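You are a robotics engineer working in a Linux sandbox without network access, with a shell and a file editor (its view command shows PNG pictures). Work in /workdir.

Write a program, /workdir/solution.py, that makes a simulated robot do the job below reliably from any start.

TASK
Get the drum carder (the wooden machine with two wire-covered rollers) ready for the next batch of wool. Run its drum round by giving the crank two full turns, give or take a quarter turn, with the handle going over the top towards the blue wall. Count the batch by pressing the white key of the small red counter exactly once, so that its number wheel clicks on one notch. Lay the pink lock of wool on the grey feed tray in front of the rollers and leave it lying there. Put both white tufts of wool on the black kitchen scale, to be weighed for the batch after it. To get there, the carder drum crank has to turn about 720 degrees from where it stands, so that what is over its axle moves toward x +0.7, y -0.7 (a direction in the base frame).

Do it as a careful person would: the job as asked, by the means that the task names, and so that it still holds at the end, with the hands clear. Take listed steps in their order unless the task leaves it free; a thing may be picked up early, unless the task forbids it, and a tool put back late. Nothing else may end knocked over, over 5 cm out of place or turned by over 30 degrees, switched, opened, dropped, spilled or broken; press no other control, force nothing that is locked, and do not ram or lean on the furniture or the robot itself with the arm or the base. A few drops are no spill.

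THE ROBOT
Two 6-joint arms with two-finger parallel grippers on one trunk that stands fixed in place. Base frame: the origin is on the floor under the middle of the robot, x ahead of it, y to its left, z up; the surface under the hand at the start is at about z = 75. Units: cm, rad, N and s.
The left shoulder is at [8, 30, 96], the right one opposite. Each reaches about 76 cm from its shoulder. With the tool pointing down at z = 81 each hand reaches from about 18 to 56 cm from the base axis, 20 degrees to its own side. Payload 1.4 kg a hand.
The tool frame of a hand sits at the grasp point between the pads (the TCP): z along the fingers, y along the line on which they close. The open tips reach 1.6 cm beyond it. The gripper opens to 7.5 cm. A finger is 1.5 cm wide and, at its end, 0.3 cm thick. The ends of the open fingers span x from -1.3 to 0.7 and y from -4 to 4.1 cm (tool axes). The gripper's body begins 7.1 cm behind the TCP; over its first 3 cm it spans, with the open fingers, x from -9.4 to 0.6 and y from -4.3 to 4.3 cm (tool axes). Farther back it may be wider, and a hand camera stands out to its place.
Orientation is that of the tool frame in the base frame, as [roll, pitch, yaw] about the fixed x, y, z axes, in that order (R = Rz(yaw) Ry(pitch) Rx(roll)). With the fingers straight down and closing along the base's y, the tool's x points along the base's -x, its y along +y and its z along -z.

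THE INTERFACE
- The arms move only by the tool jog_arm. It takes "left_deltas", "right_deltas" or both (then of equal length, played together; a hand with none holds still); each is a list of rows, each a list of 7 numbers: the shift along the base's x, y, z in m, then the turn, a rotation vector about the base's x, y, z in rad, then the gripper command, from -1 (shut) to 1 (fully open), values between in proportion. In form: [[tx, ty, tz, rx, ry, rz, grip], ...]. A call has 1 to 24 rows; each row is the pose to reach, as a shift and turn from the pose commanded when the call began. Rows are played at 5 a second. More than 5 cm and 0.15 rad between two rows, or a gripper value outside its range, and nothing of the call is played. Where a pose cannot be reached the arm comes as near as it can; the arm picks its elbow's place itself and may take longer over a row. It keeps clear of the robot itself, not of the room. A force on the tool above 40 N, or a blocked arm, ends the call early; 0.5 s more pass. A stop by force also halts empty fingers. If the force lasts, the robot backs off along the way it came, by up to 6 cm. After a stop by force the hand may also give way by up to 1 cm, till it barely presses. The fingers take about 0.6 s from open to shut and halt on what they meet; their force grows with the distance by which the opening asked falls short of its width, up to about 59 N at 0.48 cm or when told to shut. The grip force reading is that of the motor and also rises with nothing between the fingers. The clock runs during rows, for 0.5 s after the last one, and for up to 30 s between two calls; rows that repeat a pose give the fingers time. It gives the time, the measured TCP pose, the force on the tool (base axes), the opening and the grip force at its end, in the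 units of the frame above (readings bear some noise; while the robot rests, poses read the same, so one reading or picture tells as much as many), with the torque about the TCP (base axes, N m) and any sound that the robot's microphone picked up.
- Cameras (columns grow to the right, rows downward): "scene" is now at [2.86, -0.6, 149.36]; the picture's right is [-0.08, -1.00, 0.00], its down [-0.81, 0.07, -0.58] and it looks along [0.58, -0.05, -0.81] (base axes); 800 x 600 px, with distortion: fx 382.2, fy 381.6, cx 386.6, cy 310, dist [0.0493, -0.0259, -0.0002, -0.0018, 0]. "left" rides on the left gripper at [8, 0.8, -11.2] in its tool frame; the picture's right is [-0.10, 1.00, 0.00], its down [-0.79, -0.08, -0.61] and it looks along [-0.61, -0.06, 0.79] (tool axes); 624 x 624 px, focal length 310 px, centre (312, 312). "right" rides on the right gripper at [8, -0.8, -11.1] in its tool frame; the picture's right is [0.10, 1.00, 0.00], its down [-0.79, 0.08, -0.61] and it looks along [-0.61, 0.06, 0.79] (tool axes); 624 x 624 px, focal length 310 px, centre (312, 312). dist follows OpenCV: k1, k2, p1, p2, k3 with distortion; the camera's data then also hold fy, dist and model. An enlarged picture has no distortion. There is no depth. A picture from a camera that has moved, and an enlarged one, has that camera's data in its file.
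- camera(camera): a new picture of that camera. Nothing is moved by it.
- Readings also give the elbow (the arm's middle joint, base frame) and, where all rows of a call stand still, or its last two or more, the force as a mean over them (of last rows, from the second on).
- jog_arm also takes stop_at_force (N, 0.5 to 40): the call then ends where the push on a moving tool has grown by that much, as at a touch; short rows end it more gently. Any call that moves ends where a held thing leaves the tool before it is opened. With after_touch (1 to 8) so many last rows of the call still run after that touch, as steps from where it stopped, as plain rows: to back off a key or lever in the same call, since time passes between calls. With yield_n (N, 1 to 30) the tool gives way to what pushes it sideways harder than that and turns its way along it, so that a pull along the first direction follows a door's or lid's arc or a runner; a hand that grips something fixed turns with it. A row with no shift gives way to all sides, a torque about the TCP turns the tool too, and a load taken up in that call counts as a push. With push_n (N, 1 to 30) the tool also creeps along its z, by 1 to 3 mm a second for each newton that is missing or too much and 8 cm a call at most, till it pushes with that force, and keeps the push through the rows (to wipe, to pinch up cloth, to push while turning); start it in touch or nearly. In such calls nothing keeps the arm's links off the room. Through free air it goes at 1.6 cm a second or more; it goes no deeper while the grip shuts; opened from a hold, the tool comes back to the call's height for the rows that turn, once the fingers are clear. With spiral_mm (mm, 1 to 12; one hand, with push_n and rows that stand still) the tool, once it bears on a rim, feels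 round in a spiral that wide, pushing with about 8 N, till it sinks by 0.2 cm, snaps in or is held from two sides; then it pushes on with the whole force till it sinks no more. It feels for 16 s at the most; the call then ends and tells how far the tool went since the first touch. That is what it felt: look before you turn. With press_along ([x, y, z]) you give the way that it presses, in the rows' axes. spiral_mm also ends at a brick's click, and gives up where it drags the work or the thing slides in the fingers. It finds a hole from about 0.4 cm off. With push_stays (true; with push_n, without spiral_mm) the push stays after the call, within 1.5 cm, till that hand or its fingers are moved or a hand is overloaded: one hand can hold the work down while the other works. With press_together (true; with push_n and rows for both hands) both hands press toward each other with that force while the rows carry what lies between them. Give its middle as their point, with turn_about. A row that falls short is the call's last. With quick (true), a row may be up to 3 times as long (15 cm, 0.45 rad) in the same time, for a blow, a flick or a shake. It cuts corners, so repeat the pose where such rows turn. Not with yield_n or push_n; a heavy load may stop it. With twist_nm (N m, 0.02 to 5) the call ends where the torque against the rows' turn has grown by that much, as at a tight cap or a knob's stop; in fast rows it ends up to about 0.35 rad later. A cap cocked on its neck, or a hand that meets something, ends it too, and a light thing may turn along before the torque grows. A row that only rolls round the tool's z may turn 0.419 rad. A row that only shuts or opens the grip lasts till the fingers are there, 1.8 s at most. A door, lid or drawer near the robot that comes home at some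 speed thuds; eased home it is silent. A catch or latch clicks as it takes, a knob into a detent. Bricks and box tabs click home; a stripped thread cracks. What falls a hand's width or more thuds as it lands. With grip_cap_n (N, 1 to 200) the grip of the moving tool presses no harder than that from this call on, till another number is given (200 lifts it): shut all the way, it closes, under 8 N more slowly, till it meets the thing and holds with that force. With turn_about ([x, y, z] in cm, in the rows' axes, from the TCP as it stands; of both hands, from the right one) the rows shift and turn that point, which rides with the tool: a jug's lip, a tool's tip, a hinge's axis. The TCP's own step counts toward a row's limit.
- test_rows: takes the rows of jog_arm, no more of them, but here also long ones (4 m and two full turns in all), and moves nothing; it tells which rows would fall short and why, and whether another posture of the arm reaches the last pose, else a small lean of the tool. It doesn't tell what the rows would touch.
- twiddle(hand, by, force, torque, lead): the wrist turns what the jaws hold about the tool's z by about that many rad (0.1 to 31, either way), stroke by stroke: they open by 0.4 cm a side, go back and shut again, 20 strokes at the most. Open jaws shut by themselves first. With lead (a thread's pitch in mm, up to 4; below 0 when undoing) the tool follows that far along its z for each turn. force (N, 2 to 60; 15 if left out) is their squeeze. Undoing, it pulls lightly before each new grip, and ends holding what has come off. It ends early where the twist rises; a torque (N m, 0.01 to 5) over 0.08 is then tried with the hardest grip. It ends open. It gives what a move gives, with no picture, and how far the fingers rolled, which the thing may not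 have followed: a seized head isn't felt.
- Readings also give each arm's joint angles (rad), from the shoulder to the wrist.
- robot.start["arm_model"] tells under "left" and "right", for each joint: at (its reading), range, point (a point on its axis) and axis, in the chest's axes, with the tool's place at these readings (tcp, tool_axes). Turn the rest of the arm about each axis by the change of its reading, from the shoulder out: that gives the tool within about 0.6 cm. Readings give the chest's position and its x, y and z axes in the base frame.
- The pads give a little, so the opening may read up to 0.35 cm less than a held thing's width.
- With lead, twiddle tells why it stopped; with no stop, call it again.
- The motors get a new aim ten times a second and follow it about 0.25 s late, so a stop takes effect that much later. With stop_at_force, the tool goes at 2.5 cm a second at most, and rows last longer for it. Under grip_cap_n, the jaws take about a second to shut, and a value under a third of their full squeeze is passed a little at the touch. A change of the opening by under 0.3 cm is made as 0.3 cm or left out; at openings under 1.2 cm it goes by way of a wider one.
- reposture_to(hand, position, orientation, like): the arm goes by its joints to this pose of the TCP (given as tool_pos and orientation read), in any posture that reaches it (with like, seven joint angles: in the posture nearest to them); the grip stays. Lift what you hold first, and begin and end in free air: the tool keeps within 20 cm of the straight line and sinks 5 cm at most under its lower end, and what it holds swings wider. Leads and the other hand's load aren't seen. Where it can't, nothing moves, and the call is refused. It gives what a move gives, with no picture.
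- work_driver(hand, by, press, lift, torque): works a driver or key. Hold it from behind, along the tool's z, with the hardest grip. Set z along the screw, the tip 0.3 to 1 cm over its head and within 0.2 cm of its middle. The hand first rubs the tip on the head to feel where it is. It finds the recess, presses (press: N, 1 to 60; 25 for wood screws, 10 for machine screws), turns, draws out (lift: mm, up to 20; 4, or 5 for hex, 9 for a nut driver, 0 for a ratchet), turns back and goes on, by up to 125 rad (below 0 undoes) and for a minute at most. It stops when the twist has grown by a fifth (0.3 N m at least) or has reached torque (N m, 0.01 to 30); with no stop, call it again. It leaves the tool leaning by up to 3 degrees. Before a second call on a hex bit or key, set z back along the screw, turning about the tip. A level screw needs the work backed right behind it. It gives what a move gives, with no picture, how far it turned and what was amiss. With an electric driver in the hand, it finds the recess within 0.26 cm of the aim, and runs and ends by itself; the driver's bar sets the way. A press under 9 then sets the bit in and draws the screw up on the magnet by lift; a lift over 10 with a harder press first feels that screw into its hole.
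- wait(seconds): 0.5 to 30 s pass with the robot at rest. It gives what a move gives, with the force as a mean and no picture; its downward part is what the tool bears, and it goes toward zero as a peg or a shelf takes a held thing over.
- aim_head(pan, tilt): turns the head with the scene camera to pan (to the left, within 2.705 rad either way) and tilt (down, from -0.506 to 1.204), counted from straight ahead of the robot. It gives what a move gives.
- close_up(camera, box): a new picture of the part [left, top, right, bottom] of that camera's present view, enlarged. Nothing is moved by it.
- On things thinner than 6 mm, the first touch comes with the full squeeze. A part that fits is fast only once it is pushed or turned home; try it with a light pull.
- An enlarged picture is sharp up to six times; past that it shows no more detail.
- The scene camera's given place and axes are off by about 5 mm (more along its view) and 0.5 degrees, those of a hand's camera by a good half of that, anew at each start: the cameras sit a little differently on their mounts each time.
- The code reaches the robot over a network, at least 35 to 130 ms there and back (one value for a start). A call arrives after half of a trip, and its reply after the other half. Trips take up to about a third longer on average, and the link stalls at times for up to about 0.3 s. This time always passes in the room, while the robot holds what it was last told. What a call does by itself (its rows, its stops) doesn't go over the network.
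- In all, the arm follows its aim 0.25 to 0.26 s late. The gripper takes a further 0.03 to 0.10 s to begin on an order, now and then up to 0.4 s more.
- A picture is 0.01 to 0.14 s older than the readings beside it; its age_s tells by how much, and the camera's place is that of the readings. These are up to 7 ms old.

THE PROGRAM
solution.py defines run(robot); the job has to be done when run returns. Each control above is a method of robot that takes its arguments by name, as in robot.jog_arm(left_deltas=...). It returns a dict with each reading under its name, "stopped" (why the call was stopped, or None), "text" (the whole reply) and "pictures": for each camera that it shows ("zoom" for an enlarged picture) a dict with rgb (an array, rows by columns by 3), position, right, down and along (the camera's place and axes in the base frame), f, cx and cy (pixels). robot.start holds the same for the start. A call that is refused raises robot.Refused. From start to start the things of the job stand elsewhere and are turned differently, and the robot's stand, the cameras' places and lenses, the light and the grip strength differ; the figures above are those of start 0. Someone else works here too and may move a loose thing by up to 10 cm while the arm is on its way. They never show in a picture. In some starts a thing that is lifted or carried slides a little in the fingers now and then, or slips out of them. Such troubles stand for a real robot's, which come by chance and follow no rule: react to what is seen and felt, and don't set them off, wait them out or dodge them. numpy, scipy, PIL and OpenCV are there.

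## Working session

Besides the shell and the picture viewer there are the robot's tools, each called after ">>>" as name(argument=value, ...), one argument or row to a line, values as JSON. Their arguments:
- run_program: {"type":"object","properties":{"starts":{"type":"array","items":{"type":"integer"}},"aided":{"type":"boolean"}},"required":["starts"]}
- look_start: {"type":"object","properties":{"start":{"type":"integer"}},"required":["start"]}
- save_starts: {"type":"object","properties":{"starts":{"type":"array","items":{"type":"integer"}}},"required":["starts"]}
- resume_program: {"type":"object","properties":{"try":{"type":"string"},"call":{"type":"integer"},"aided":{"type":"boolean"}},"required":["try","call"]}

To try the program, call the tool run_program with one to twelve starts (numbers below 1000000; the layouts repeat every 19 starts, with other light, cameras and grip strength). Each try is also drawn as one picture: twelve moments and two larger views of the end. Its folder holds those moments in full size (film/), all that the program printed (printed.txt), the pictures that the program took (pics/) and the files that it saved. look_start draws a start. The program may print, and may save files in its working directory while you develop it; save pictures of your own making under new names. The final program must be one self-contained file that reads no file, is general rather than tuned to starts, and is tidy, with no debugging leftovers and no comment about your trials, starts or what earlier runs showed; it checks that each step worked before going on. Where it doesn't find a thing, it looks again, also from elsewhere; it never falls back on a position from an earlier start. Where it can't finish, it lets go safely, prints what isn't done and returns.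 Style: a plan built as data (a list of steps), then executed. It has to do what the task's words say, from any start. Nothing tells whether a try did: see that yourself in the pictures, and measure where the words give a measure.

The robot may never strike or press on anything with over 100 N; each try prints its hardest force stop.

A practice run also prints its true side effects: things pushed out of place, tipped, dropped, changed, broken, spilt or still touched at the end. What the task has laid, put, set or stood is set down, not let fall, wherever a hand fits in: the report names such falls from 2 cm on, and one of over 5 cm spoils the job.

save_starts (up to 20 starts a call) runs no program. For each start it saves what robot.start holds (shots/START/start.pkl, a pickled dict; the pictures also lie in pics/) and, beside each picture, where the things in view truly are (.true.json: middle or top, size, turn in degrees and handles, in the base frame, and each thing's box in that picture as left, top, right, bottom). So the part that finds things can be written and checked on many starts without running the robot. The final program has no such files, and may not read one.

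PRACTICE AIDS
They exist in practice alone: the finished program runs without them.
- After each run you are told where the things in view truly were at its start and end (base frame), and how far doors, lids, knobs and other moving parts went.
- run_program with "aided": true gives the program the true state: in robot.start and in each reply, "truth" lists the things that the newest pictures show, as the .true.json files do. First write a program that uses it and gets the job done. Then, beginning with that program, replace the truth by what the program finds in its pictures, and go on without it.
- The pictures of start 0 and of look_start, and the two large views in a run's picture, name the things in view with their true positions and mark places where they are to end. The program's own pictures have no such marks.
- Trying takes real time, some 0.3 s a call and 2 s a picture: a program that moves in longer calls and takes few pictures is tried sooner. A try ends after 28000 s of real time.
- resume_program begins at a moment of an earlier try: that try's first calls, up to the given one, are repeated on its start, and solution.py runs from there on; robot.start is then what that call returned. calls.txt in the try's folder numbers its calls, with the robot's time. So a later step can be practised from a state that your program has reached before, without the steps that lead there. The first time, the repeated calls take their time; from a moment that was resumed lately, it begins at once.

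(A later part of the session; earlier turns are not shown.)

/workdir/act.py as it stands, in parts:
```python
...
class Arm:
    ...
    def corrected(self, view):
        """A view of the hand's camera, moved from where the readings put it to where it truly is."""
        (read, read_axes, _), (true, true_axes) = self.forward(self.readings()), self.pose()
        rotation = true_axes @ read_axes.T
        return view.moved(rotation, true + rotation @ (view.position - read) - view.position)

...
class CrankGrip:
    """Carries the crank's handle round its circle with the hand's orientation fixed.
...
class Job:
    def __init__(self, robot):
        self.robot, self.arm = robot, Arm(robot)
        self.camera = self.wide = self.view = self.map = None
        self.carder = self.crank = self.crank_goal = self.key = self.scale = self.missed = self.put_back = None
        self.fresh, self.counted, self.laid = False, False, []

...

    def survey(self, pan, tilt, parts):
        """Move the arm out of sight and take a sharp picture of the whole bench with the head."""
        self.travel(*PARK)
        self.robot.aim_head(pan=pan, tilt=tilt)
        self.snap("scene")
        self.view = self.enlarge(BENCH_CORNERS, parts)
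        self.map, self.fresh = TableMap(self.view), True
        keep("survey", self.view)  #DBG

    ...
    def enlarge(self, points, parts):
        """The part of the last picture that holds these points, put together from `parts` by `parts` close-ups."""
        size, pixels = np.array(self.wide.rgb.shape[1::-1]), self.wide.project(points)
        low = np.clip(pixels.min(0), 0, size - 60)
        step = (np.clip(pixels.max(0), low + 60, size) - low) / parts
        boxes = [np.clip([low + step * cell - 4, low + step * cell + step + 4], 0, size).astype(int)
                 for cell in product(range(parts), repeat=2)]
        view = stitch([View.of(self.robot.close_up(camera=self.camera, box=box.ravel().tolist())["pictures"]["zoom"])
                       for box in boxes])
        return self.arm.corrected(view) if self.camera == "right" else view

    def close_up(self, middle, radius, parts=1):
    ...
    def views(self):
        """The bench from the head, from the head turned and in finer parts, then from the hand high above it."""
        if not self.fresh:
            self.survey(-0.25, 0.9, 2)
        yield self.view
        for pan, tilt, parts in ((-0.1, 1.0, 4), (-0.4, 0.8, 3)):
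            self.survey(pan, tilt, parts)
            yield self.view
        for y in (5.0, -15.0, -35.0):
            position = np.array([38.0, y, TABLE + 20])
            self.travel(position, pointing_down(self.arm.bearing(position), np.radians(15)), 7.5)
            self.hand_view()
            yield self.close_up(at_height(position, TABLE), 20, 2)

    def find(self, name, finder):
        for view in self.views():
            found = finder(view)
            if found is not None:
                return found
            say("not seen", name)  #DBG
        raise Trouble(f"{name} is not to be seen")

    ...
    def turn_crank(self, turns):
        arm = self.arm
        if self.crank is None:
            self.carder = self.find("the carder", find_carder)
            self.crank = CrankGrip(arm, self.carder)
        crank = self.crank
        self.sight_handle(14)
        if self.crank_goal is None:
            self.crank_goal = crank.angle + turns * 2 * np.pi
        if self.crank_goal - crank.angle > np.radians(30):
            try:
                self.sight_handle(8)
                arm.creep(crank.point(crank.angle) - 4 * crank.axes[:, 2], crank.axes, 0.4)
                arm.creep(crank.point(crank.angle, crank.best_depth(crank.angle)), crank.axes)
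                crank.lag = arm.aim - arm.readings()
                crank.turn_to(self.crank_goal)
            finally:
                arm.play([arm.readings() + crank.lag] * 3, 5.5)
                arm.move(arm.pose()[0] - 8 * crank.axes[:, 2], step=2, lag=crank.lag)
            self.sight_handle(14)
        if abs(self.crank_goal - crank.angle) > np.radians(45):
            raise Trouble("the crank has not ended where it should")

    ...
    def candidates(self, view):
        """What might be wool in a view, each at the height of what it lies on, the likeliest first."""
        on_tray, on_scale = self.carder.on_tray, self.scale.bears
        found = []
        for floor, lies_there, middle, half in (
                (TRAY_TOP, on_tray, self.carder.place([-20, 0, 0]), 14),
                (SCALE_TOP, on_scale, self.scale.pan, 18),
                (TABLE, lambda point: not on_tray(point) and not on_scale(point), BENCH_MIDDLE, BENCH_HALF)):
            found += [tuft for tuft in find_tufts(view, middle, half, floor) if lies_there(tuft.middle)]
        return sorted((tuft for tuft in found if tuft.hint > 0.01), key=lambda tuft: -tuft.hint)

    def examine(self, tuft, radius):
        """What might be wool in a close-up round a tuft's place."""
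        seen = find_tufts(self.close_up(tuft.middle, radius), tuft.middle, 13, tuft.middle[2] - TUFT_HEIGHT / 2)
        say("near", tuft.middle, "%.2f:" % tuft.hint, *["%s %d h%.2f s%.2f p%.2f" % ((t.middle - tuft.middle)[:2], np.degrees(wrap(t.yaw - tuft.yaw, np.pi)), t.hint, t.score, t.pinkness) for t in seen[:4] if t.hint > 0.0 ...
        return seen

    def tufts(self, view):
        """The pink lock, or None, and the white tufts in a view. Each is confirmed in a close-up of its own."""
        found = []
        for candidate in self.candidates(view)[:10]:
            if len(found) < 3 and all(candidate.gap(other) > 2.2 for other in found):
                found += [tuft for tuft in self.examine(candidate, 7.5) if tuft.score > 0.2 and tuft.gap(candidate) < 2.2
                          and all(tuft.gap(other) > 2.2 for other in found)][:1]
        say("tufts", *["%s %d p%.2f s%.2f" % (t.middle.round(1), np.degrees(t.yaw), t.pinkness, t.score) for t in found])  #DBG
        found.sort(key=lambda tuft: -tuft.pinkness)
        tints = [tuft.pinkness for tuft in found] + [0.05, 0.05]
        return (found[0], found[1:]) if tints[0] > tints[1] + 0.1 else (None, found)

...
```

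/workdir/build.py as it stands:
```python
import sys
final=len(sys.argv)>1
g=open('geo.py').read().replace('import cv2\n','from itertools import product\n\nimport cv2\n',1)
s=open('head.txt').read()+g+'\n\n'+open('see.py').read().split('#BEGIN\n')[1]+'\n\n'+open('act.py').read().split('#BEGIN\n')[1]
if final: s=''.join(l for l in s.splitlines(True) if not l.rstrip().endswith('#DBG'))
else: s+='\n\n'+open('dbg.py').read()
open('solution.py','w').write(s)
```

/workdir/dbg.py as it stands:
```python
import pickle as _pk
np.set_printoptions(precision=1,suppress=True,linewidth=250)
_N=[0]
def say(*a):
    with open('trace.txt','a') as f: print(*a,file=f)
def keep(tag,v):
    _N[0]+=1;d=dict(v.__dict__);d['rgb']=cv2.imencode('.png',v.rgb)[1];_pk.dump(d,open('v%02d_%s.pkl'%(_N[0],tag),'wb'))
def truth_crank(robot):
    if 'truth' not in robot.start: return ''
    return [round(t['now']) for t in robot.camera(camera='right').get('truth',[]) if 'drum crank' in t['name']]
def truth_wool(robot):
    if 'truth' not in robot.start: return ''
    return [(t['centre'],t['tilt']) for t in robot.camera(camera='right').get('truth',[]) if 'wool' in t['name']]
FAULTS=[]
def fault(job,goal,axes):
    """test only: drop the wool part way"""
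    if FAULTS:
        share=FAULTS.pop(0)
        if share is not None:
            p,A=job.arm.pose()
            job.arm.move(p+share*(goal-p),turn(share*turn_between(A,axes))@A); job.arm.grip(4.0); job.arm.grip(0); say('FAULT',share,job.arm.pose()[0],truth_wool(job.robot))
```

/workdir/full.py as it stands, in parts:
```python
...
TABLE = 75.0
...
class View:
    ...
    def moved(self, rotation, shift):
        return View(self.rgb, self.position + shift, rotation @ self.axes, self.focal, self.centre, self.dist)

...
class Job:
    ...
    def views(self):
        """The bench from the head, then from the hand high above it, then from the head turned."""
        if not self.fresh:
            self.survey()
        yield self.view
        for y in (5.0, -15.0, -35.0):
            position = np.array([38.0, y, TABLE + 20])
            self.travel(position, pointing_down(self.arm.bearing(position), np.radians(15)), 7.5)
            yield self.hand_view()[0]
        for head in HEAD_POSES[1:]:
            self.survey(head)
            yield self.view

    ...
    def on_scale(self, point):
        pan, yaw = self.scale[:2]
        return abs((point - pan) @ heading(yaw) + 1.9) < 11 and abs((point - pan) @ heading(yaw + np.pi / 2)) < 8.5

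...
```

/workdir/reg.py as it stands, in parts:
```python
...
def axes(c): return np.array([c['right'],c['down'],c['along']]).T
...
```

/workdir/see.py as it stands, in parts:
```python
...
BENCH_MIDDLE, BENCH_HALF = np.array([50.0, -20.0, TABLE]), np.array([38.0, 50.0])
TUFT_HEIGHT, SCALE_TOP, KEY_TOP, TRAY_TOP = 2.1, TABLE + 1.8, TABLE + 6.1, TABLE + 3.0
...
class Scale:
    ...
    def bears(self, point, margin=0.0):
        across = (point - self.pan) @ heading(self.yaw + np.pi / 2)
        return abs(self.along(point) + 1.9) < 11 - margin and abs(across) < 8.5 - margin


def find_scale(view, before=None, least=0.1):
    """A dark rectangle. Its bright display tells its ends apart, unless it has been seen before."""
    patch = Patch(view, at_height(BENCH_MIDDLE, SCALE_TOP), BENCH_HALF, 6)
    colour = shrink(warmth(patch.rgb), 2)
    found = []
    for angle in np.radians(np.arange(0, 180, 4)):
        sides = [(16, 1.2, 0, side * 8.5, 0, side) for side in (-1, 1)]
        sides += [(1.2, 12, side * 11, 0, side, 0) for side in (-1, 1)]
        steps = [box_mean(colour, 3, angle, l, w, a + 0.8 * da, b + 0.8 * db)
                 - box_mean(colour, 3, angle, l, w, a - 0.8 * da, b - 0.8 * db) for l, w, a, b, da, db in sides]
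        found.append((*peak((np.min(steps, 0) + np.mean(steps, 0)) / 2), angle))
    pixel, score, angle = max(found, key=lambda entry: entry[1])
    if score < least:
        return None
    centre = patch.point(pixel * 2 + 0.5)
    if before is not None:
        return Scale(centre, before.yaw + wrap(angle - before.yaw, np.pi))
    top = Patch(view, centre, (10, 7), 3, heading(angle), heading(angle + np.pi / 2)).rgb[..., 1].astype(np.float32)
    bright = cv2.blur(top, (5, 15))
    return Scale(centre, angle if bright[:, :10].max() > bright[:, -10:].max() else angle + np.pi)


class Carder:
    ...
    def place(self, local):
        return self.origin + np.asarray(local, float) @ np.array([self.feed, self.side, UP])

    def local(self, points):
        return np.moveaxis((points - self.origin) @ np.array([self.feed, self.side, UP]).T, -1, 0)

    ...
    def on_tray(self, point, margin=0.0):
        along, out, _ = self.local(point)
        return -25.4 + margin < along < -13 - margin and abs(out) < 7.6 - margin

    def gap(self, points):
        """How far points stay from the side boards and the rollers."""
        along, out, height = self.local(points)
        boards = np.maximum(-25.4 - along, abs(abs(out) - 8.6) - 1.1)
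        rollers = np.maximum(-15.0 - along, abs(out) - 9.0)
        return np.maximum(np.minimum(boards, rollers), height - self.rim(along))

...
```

```bash
cd /workdir && sed -i 's/-9\.1)/-9.15)/g; s/7\.65)/7.68)/g' see.py && python - <<'EOF'
s=open('act.py').read()
s=s.replace('''        return self.arm.corrected(view) if self.camera == "right" else view
''','''        if self.camera == "right":
            return self.arm.corrected(view)
        return view.moved(np.eye(3), self.head_error * view.axes[:, 2])
''')
s=s.replace("self.fresh, self.counted, self.laid = False, False, []","self.head_error, self.fresh, self.counted, self.laid = 0.0, False, False, []")
s=s.replace('''            self.carder = self.find("the carder", find_carder)
            self.crank = CrankGrip(arm, self.carder)
''','''            self.carder, error = self.find("the carder", find_carder)
            self.head_error = error if self.camera == "scene" else 0.0
            self.survey()
            self.crank = CrankGrip(arm, self.carder)
''')
s=s.replace("def survey(self, pan, tilt, parts):","def survey(self, pan=-0.25, tilt=0.9, parts=2):").replace("self.survey(-0.25, 0.9, 2)","self.survey()")
s=s.replace('''        on_tray, on_scale = self.carder.on_tray, self.scale.bears
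        found = []
        for floor, lies_there, middle, half in (
                (TRAY_TOP, on_tray, self.carder.place([-20, 0, 0]), 14),
                (SCALE_TOP, on_scale, self.scale.pan, 18),
                (TABLE, lambda point: not on_tray(point) and not on_scale(point), BENCH_MIDDLE, BENCH_HALF)):
''','''        carder, scale, found = self.carder, self.scale, []
        for floor, lies_there, middle, half in (
                (TRAY_TOP, carder.on_tray, carder.place([-20, 0, 0]), 14),
                (SCALE_TOP, scale.bears, scale.pan, 18),
                (TABLE, lambda point: not carder.covers(point) and not scale.bears(point), BENCH_MIDDLE, BENCH_HALF)):
''')
s=s.replace('''            if len(found) < 3 and all(candidate.gap(other) > 2.2 for other in found):
                found += [tuft for tuft in self.examine(candidate, 7.5) if tuft.score > 0.2 and tuft.gap(candidate) < 2.2
                          and all(tuft.gap(other) > 2.2 for other in found)][:1]
''','''            if len(found) < 3 and is_new(candidate):
                least = 0.06 if self.carder.on_tray(candidate.middle) else 0.16
                found += [tuft for tuft in self.examine(candidate, 7.5)
                          if tuft.score > least and tuft.gap(candidate) < 2.2 and is_new(tuft)][:1]
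''')
s=s.replace('''        found = []
        for candidate in self.candidates(view)[:10]:''','''        def is_new(tuft):
            return all(tuft.gap(other) > 2.2 for other in found)

        found = []
        for candidate in self.candidates(view)[:10]:''')
open('act.py','w').write(s)
s=open('see.py').read()
s=s.replace('''    def gap(self, points):
        """How far points''','''    def covers(self, point):
        along, out, _ = self.local(point)
        return along > -25.4 and abs(out) < 9.7

    def gap(self, points):
        """How far points''')
open('see.py','w').write(s)
s=open('dbg.py').read()
s=s.replace('''    if FAULTS:
''','''    if not hasattr(job,'faults'):
        job.faults=list(FAULTS[int(abs(job.robot.start['right_joint angles'][0])*1000+abs(job.robot.start['left_tool_pos'][0])*100)%len(FAULTS)]) if FAULTS else []
    if job.faults:
''').replace("share=FAULTS.pop(0)","share=job.faults.pop(0)").replace("FAULTS=[]","FAULTS=[(0.45,None,0.9,None,0.5),(0.97,None,0.5,None,1.0),(0.15,0.75,None,0.7,None,0.85),(0.6,None,1.0,None,0.25)]")
open('dbg.py','w').write(s)
EOF
python build.py && python -c "import solution" && sed -n '/def views/,/def find/p' act.py
```

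```text
    def views(self):
        """The bench from the head, from the head turned and in finer parts, then from the hand high above it."""
        if not self.fresh:
            self.survey()
        yield self.view
        for pan, tilt, parts in ((-0.1, 1.0, 4), (-0.4, 0.8, 3)):
            self.survey(pan, tilt, parts)
            yield self.view
        for y in (5.0, -15.0, -35.0):
            position = np.array([38.0, y, TABLE + 20])
            self.travel(position, pointing_down(self.arm.bearing(position), np.radians(15)), 7.5)
            self.hand_view()
            yield self.close_up(at_height(position, TABLE), 20, 2)

    def find(self, name, finder):
```

>>> run_program(
  starts=[42,43,44,45,46],
  aided=true,
)

```text
start 42: the program ran to its end; ended at 890 s after 762 calls; force stops 0; side effects: wool lock was dropped, not set down; wool wisp was dropped, not set down; lock of wool was let fall 7 cm into its place; wisp of wool was let fall 7 cm into its place; picture: runs/030_start42/film.png
truly, at the start (base frame, cm): carder drum crank middle [79.5, -20.2, 85.8], turned to 0.0 degrees (shut 0.0, open 360.0); counter key middle [29.8, -15.4, 80.7], slid to -0.0 (shut 0.0, open 0.5); lock of wool middle [36.4, 10.3, 76.0], turned -135.0 degrees; feed tray of the carder top [63.8, -4.4, 78.0], turned -135.0 degrees; lock of wool middle [40.5, 4.3, 76.0], turned 49.0 degrees; kitchen scale pan top [45.1, -33.8, 76.8], turned -135.0 degrees; wisp of wool middle [38.0, -9.1, 76.1], turned -47.0 degrees; kitchen scale tare button middle [33.9, -30.3, 76.9], slid to -0.0 (shut 0.0, open 0.2); row counter middle [31.1, -14.1, 77.5], turned -135.0 degrees; number wheel middle [31.1, -13.6, 77.7], turned to -0.0 degrees (shut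 0.0, open 360.0); index card middle [23.7, -42.1, 75.0], turned -135.0 degrees; kitchen scale middle [43.8, -32.5, 75.9], turned -135.0 degrees; sanding block middle [48.8, 17.7, 76.5], turned -45.0 degrees; ink pad middle [34.6, -51.6, 75.8], turned -135.0 degrees; cone of yarn middle [21.6, -56.2, 80.9], turned -135.0 degrees; sponge middle [29.0, -2.1, 76.6]
truly, at the end (base frame, cm): carder drum crank middle [79.5, -20.2, 85.8], turned to 705.5 degrees (shut 0.0, open 360.0); counter key middle [29.8, -15.4, 80.7], slid to -0.0 (shut 0.0, open 0.5); lock of wool middle [64.5, -4.2, 79.0], turned -135.0 degrees; feed tray of the carder top [63.8, -4.4, 78.0], turned -135.0 degrees; lock of wool middle [41.9, -31.5, 77.8], turned 45.0 degrees; kitchen scale pan top [45.1, -33.8, 76.8], turned -135.0 degrees; wisp of wool middle [46.8, -35.9, 77.9], turned 43.0 degrees; cone of yarn middle [21.6, -56.2, 80.9], turned -135.0 degrees; index card middle [23.7, -42.1, 75.0], turned -135.0 degrees; ink pad middle [34.6, -51.6, 75.8], turned -135.0 degrees; kitchen scale tare button middle [33.9, -30.3, 76.9], slid to -0.0 (shut 0.0, open 0.2); rubber stamp middle [30.4, -64.3, 78.9], turned -135.0 degrees; weaving comb middle [19.1, -67.2, 75.5], turned -135.0 degrees; measuring jug middle [45.3, -62.2, 82.2], turned -115.0 degrees; kitchen scale middle [43.8, -32.5, 75.9], turned -135.0 degrees; sanding block middle [48.8, 17.7, 76.5], turned -45.0 degrees
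truly, parts that move: carder drum crank turns from 0 (shut) to 360 (open) degrees: 0 at the start, 0 to 706.7 on the way, 705.5 at the end; counter key slides from 0 (shut) to 5 (open) mm: -0 at the start, -0 to 4.7 on the way, -0 at the end; kitchen scale tare button slides from 0 (shut) to 2 (open) mm: -0 at the start, -0 to -0 on the way, -0 at the end; number wheel turns from 0 (shut) to 360 (open) degrees: -0 at the start, -0 to 35.7 on the way, 35.7 at the end; mister trigger turns from 0 (shut) to 20 (open) degrees: -0 at the start, -0 to -0 on the way, -0 at the end; carder feed roller turns from 0 (shut) to 360 (open) degrees: 0 at the start, 0 to 141.3 on the way, 141.1 at the end; top notions cabinet drawer slides from 0 (shut) to 315 (open) mm: 0 at the start, 0 to 0 on the way, 0 at the end; second notions cabinet drawer slides from 0 (shut) to 315 (open) mm: 0 at the start, 0 to 0 on the way, 0 at the end
turn the crank two full turns: stopped in row 3 (right hand): the arm was blocked (hand on something outside); the commanded pose is now the measured one
turn the crank two full turns: the crank's handle is not to be seen
lay the pink lock on the feed tray: there is no wool in the fingers
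lay the pink lock on the feed tray: the pink lock does not lie on the tray
lay the pink lock on the feed tray: the wool is not where it was
lay the pink lock on the feed tray: there is no wool in the fingers
put the first white tuft on the scale: there is no wool in the fingers
put the second white tuft on the scale: the wool is not where it was
All steps are done.

start 43: the program ran to its end; ended at 642 s after 498 calls; force stops 0; side effects: wool lock was dropped, not set down; lock of wool was let fall 6 cm into its place; picture: runs/030_start43/film.png
truly, at the start (base frame, cm): carder drum crank middle [79.5, -20.2, 85.8], turned to 0.0 degrees (shut 0.0, open 360.0); counter key middle [29.8, -15.4, 80.7], slid to -0.0 (shut 0.0, open 0.5); lock of wool middle [35.1, 10.7, 76.0], turned -123.0 degrees; feed tray of the carder top [63.8, -4.4, 78.0], turned -135.0 degrees; lock of wool middle [40.3, 6.4, 76.0], turned -135.0 degrees; kitchen scale pan top [45.1, -33.8, 76.8], turned -135.0 degrees; wisp of wool middle [39.0, -9.7, 76.1], turned 84.0 degrees; number wheel middle [31.1, -13.6, 77.7], turned to -0.0 degrees (shut 0.0, open 360.0); row counter middle [31.1, -14.1, 77.5], turned -135.0 degrees; kitchen scale tare button middle [33.9, -30.3, 76.9], slid to -0.0 (shut 0.0, open 0.2); sponge middle [29.0, -2.1, 76.6]; kitchen scale middle [43.8, -32.5, 75.9], turned -135.0 degrees; sanding block middle [48.8, 17.7, 76.5], turned -45.0 degrees; index card middle [23.7, -42.1, 75.0], turned -135.0 degrees; wire drum brush middle [47.0, 3.2, 76.1], turned -135.0 degrees; ink pad middle [34.6, -51.6, 75.8], turned -135.0 degrees
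truly, at the end (base frame, cm): carder drum crank middle [79.5, -20.2, 85.8], turned to 718.1 degrees (shut 0.0, open 360.0); counter key middle [29.8, -15.4, 80.7], slid to -0.0 (shut 0.0, open 0.5); lock of wool middle [63.7, -5.7, 79.0], turned -137.0 degrees; feed tray of the carder top [63.8, -4.4, 78.0], turned -135.0 degrees; lock of wool middle [42.2, -31.9, 77.8], turned -136.0 degrees; kitchen scale pan top [45.1, -33.8, 76.8], turned -135.0 degrees; wisp of wool middle [46.7, -36.4, 77.9], turned 46.0 degrees; cone of yarn middle [21.6, -56.2, 80.9], turned -135.0 degrees; index card middle [23.7, -42.1, 75.0], turned -135.0 degrees; ink pad middle [34.6, -51.6, 75.8], turned -135.0 degrees; kitchen scale tare button middle [33.9, -30.3, 76.9], slid to -0.0 (shut 0.0, open 0.2); rubber stamp middle [30.4, -64.3, 78.9], turned -135.0 degrees; measuring jug middle [45.3, -62.2, 82.2], turned -115.0 degrees; weaving comb middle [19.1, -67.2, 75.5], turned -135.0 degrees; kitchen scale middle [43.8, -32.5, 75.9], turned -135.0 degrees; sanding block middle [48.8, 17.7, 76.5], turned -45.0 degrees
truly, parts that move: carder drum crank turns from 0 (shut) to 360 (open) degrees: 0 at the start, 0 to 719.3 on the way, 718.1 at the end; counter key slides from 0 (shut) to 5 (open) mm: -0 at the start, -0 to 5 on the way, -0 at the end; number wheel turns from 0 (shut) to 360 (open) degrees: -0 at the start, -0 to 35.7 on the way, 35.7 at the end; kitchen scale tare button slides from 0 (shut) to 2 (open) mm: -0 at the start, -0 to -0 on the way, -0 at the end; mister trigger turns from 0 (shut) to 20 (open) degrees: -0 at the start, -0 to -0 on the way, -0 at the end; carder feed roller turns from 0 (shut) to 360 (open) degrees: 0 at the start, 0 to 143.9 on the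 way, 143.6 at the end; top notions cabinet drawer slides from 0 (shut) to 315 (open) mm: 0 at the start, 0 to 0 on the way, 0 at the end; second notions cabinet drawer slides from 0 (shut) to 315 (open) mm: 0 at the start, 0 to 0 on the way, 0 at the end
lay the pink lock on the feed tray: there is no wool in the fingers
lay the pink lock on the feed tray: the wool is not where it was
lay the pink lock on the feed tray: there is no wool in the fingers
lay the pink lock on the feed tray: there is no wool in the fingers
lay the pink lock on the feed tray: there is no wool in the fingers
put the first white tuft on the scale: there is no wool in the fingers
put the second white tuft on the scale: there is no wool in the fingers
All steps are done.

start 44: the program ran to its end; ended at 513 s after 408 calls; force stops 0; side effects: wool wisp was dropped, not set down; wisp of wool was let fall 8 cm into its place; picture: runs/030_start44/film.png
truly, at the start (base frame, cm): carder drum crank middle [79.5, -20.2, 85.8], turned to 0.0 degrees (shut 0.0, open 360.0); counter key middle [29.8, -15.4, 80.7], slid to -0.0 (shut 0.0, open 0.5); lock of wool middle [36.4, 10.3, 76.0], turned -135.0 degrees; feed tray of the carder top [63.8, -4.4, 78.0], turned -135.0 degrees; lock of wool middle [40.3, 6.4, 76.0], turned -135.0 degrees; kitchen scale pan top [45.1, -33.8, 76.8], turned -135.0 degrees; wisp of wool middle [39.5, -9.2, 76.1], turned -9.0 degrees; number wheel middle [31.1, -13.6, 77.7], turned to -0.0 degrees (shut 0.0, open 360.0); row counter middle [31.1, -14.1, 77.5], turned -135.0 degrees; kitchen scale tare button middle [33.9, -30.3, 76.9], slid to -0.0 (shut 0.0, open 0.2); sponge middle [29.0, -2.1, 76.6]; kitchen scale middle [43.8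, -32.5, 75.9], turned -135.0 degrees; sanding block middle [48.8, 17.7, 76.5], turned -45.0 degrees; index card middle [23.7, -42.1, 75.0], turned -135.0 degrees; wire drum brush middle [47.0, 3.2, 76.1], turned -135.0 degrees; ink pad middle [34.6, -51.6, 75.8], turned -135.0 degrees
truly, at the end (base frame, cm): carder drum crank middle [79.5, -20.2, 85.8], turned to 720.2 degrees (shut 0.0, open 360.0); counter key middle [29.7, -15.4, 80.7], slid to -0.0 (shut 0.0, open 0.5); lock of wool middle [61.1, -6.5, 79.0], turned -115.0 degrees; feed tray of the carder top [63.8, -4.4, 78.0], turned -135.0 degrees; lock of wool middle [43.2, -31.7, 77.8], turned -136.0 degrees; kitchen scale pan top [45.1, -33.8, 76.8], turned -135.0 degrees; wisp of wool middle [47.2, -36.2, 77.9], turned 46.0 degrees; cone of yarn middle [21.6, -56.2, 80.9], turned -135.0 degrees; index card middle [23.7, -42.1, 75.0], turned -135.0 degrees; ink pad middle [34.6, -51.6, 75.8], turned -135.0 degrees; rubber stamp middle [30.4, -64.3, 78.9], turned -135.0 degrees; weaving comb middle [19.1, -67.2, 75.5], turned -135.0 degrees; measuring jug middle [45.3, -62.2, 82.2], turned -115.0 degrees; kitchen scale tare button middle [33.9, -30.3, 76.9], slid to -0.0 (shut 0.0, open 0.2); sanding block middle [48.8, 17.7, 76.5], turned -45.0 degrees; water beaker middle [36.8, -73.5, 79.7], turned -135.0 degrees
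truly, parts that move: carder drum crank turns from 0 (shut) to 360 (open) degrees: 0 at the start, 0 to 721.2 on the way, 720.2 at the end; counter key slides from 0 (shut) to 5 (open) mm: -0 at the start, -0 to 5 on the way, -0 at the end; number wheel turns from 0 (shut) to 360 (open) degrees: -0 at the start, -0 to 35.9 on the way, 35.9 at the end; kitchen scale tare button slides from 0 (shut) to 2 (open) mm: -0 at the start, -0 to -0 on the way, -0 at the end; winder crank turns from 0 (shut) to 360 (open) degrees: 0 at the start, 0 to 0 on the way, 0 at the end; mister trigger turns from 0 (shut) to 20 (open) degrees: -0 at the start, -0 to -0 on the way, -0 at the end; carder feed roller turns from 0 (shut) to 360 (open) degrees: 0 at the start, 0 to 144.2 on the way, 144 at the end; top notions cabinet drawer slides from 0 (shut) to 315 (open) mm: 0 at the start, 0 to 0 on the way, 0 at the end
turn the crank two full turns: stopped in row 3 (right hand): the arm was blocked (hand on something outside); the commanded pose is now the measured one
lay the pink lock on the feed tray: there is no wool in the fingers
put the first white tuft on the scale: there is no wool in the fingers
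put the second white tuft on the scale: there is no wool in the fingers
All steps are done.

start 45: the program ran to its end; ended at 591 s after 471 calls; force stops 0; side effects: none; picture: runs/030_start45/film.png
truly, at the start (base frame, cm): carder drum crank middle [79.5, -27.3, 85.8], turned to 0.0 degrees (shut 0.0, open 360.0); counter key middle [29.8, -22.5, 80.7], slid to -0.0 (shut 0.0, open 0.5); lock of wool middle [37.5, 4.9, 76.0], turned -150.0 degrees; feed tray of the carder top [63.8, -11.5, 78.0], turned -135.0 degrees; lock of wool middle [40.3, -0.7, 76.0], turned -135.0 degrees; wisp of wool middle [39.6, -14.7, 76.1], turned 116.0 degrees; number wheel middle [31.1, -20.6, 77.7], turned to -0.0 degrees (shut 0.0, open 360.0); row counter middle [31.1, -21.2, 77.5], turned -135.0 degrees; kitchen scale tare button middle [33.9, -37.4, 76.9], slid to -0.0 (shut 0.0, open 0.2); sponge middle [29.0, -9.2, 76.6]; kitchen scale middle [43.8, -39.6, 75.9], turned -135.0 degrees; index card middle [23.7, -49.1, 75.0], turned -135.0 degrees; sanding block middle [48.8, 10.6, 76.5], turned -45.0 degrees; ink pad middle [34.6, -58.7, 75.8], turned -135.0 degrees; wire drum brush middle [47.0, -3.9, 76.1], turned -135.0 degrees; cone of yarn middle [21.6, -63.3, 80.9], turned -135.0 degrees
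truly, at the end (base frame, cm): carder drum crank middle [79.5, -27.3, 85.8], turned to 714.1 degrees (shut 0.0, open 360.0); counter key middle [29.8, -22.5, 80.7], slid to -0.0 (shut 0.0, open 0.5); lock of wool middle [61.9, -14.1, 79.7], turned -137.0 degrees; feed tray of the carder top [63.8, -11.5, 78.0], turned -135.0 degrees; lock of wool middle [42.1, -39.2, 77.8], turned -134.0 degrees; kitchen scale pan top [45.1, -40.9, 76.8], turned -135.0 degrees; wisp of wool middle [47.0, -43.5, 77.9], turned 45.0 degrees; cone of yarn middle [21.6, -63.3, 80.9], turned -135.0 degrees; index card middle [23.7, -49.1, 75.0], turned -135.0 degrees; ink pad middle [34.6, -58.7, 75.8], turned -135.0 degrees; kitchen scale tare button middle [33.9, -37.4, 76.9], slid to -0.0 (shut 0.0, open 0.2); rubber stamp middle [30.4, -71.4, 78.9], turned -135.0 degrees; kitchen scale middle [43.8, -39.6, 75.9], turned -135.0 degrees; measuring jug middle [45.3, -69.3, 82.2], turned -115.0 degrees; weaving comb middle [19.1, -74.2, 75.5], turned -135.0 degrees; row counter middle [31.1, -21.2, 77.5], turned -135.0 degrees
truly, parts that move: carder drum crank turns from 0 (shut) to 360 (open) degrees: 0 at the start, 0 to 714.1 on the way, 714.1 at the end; counter key slides from 0 (shut) to 5 (open) mm: -0 at the start, -0 to 5 on the way, -0 at the end; number wheel turns from 0 (shut) to 360 (open) degrees: -0 at the start, -0 to 35.7 on the way, 35.7 at the end; kitchen scale tare button slides from 0 (shut) to 2 (open) mm: -0 at the start, -0 to -0 on the way, -0 at the end; mister trigger turns from 0 (shut) to 20 (open) degrees: -0 at the start, -0 to -0 on the way, -0 at the end; carder feed roller turns from 0 (shut) to 360 (open) degrees: 0 at the start, 0 to 142.8 on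 the way, 142.8 at the end; top notions cabinet drawer slides from 0 (shut) to 315 (open) mm: 0 at the start, 0 to 0 on the way, 0 at the end; second notions cabinet drawer slides from 0 (shut) to 315 (open) mm: 0 at the start, 0 to 0 on the way, 0 at the end
lay the pink lock on the feed tray: the wool is not where it was
lay the pink lock on the feed tray: there is no wool in the fingers
lay the pink lock on the feed tray: there is no wool in the fingers
put the first white tuft on the scale: there is no wool in the fingers
put the second white tuft on the scale: there is no wool in the fingers
All steps are done.

start 46: the program ran to its end; ended at 463 s after 393 calls; force stops 1, the hardest at 40 N; side effects: wool lock was dropped, not set down; lock of wool was let fall 11 cm into its place; picture: runs/030_start46/film.png
truly, at the start (base frame, cm): carder drum crank middle [79.5, -20.2, 85.8], turned to 0.0 degrees (shut 0.0, open 360.0); counter key middle [29.8, -15.4, 80.7], slid to -0.0 (shut 0.0, open 0.5); lock of wool middle [36.4, 10.3, 76.0], turned -135.0 degrees; feed tray of the carder top [63.8, -4.4, 78.0], turned -135.0 degrees; lock of wool middle [41.3, 6.4, 76.0], turned 29.0 degrees; kitchen scale pan top [45.1, -33.8, 76.8], turned -135.0 degrees; wisp of wool middle [38.8, -8.8, 76.1], turned 26.0 degrees; number wheel middle [31.1, -13.6, 77.7], turned to -0.0 degrees (shut 0.0, open 360.0); row counter middle [31.1, -14.1, 77.5], turned -135.0 degrees; kitchen scale tare button middle [33.9, -30.3, 76.9], slid to -0.0 (shut 0.0, open 0.2); sponge middle [29.0, -2.1, 76.6]; sanding block middle [48.8, 17.7, 76.5], turned -45.0 degrees; kitchen scale middle [43.8, -32.5, 75.9], turned -135.0 degrees; index card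 middle [23.7, -42.1, 75.0], turned -135.0 degrees; wire drum brush middle [47.0, 3.2, 76.1], turned -135.0 degrees; ink pad middle [34.6, -51.6, 75.8], turned -135.0 degrees
truly, at the end (base frame, cm): carder drum crank middle [79.5, -20.2, 85.8], turned to 711.5 degrees (shut 0.0, open 360.0); counter key middle [29.8, -15.4, 80.7], slid to -0.0 (shut 0.0, open 0.5); lock of wool middle [58.1, -2.1, 76.0], turned -142.0 degrees; feed tray of the carder top [63.8, -4.4, 78.0], turned -135.0 degrees; lock of wool middle [41.3, 6.4, 76.0], turned 29.0 degrees; wisp of wool middle [38.8, -8.8, 76.1], turned 26.0 degrees; carder feed roller middle [70.8, -12.5, 81.6], turned to 142.3 degrees (shut 0.0, open 360.0); wire drum brush middle [47.0, 3.2, 76.1], turned -135.0 degrees; sanding block middle [48.8, 17.7, 76.5], turned -45.0 degrees; top notions cabinet drawer middle [43.7, -2.7, 53.7], slid to 0.0 (shut 0.0, open 31.5); number wheel middle [31.1, -13.6, 77.7], turned to 35.7 degrees (shut 0.0, open 360.0); row counter middle [31.1, -14.1, 77.5], turned -135.0 degrees; sponge middle [29.0, -2.1, 76.6]; kitchen scale middle [43.8, -32.5, 75.9], turned -135.0 degrees; second notions cabinet drawer middle [43.7, -2.7, 44.1], slid to 0.0 (shut 0.0, open 31.5); mister trigger middle [69.9, -40.4, 92.6], turned to -0.0 degrees (shut 0.0, open 20.0)
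truly, parts that move: carder drum crank turns from 0 (shut) to 360 (open) degrees: 0 at the start, 0 to 712.4 on the way, 711.5 at the end; counter key slides from 0 (shut) to 5 (open) mm: -0 at the start, -0 to 5 on the way, -0 at the end; number wheel turns from 0 (shut) to 360 (open) degrees: -0 at the start, -0 to 35.7 on the way, 35.7 at the end; kitchen scale tare button slides from 0 (shut) to 2 (open) mm: -0 at the start, -0 to -0 on the way, -0 at the end; mister trigger turns from 0 (shut) to 20 (open) degrees: -0 at the start, -0 to -0 on the way, -0 at the end; carder feed roller turns from 0 (shut) to 360 (open) degrees: 0 at the start, 0 to 142.5 on the way, 142.3 at the end; top notions cabinet drawer slides from 0 (shut) to 315 (open) mm: 0 at the start, 0 to 0 on the way, 0 at the end; second notions cabinet drawer slides from 0 (shut) to 315 (open) mm: 0 at the start, 0 to 0 on the way, 0 at the end
lay the pink lock on the feed tray: the wool is not where it was
lay the pink lock on the feed tray: there is no wool in the fingers
lay the pink lock on the feed tray: there is no wool in the fingers
lay the pink lock on the feed tray: there is no wool in the fingers
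lay the pink lock on the feed tray: there is no wool in the fingers
lay the pink lock on the feed tray: there is no wool in the fingers
lay the pink lock on the feed tray: there is no wool in the fingers
lay the pink lock on the feed tray: there is no wool in the fingers
Not done: lay the pink lock on the feed tray; put the first white tuft on the scale; put the second white tuft on the scale; see that all the wool still lies in its place, with the hand clear
```

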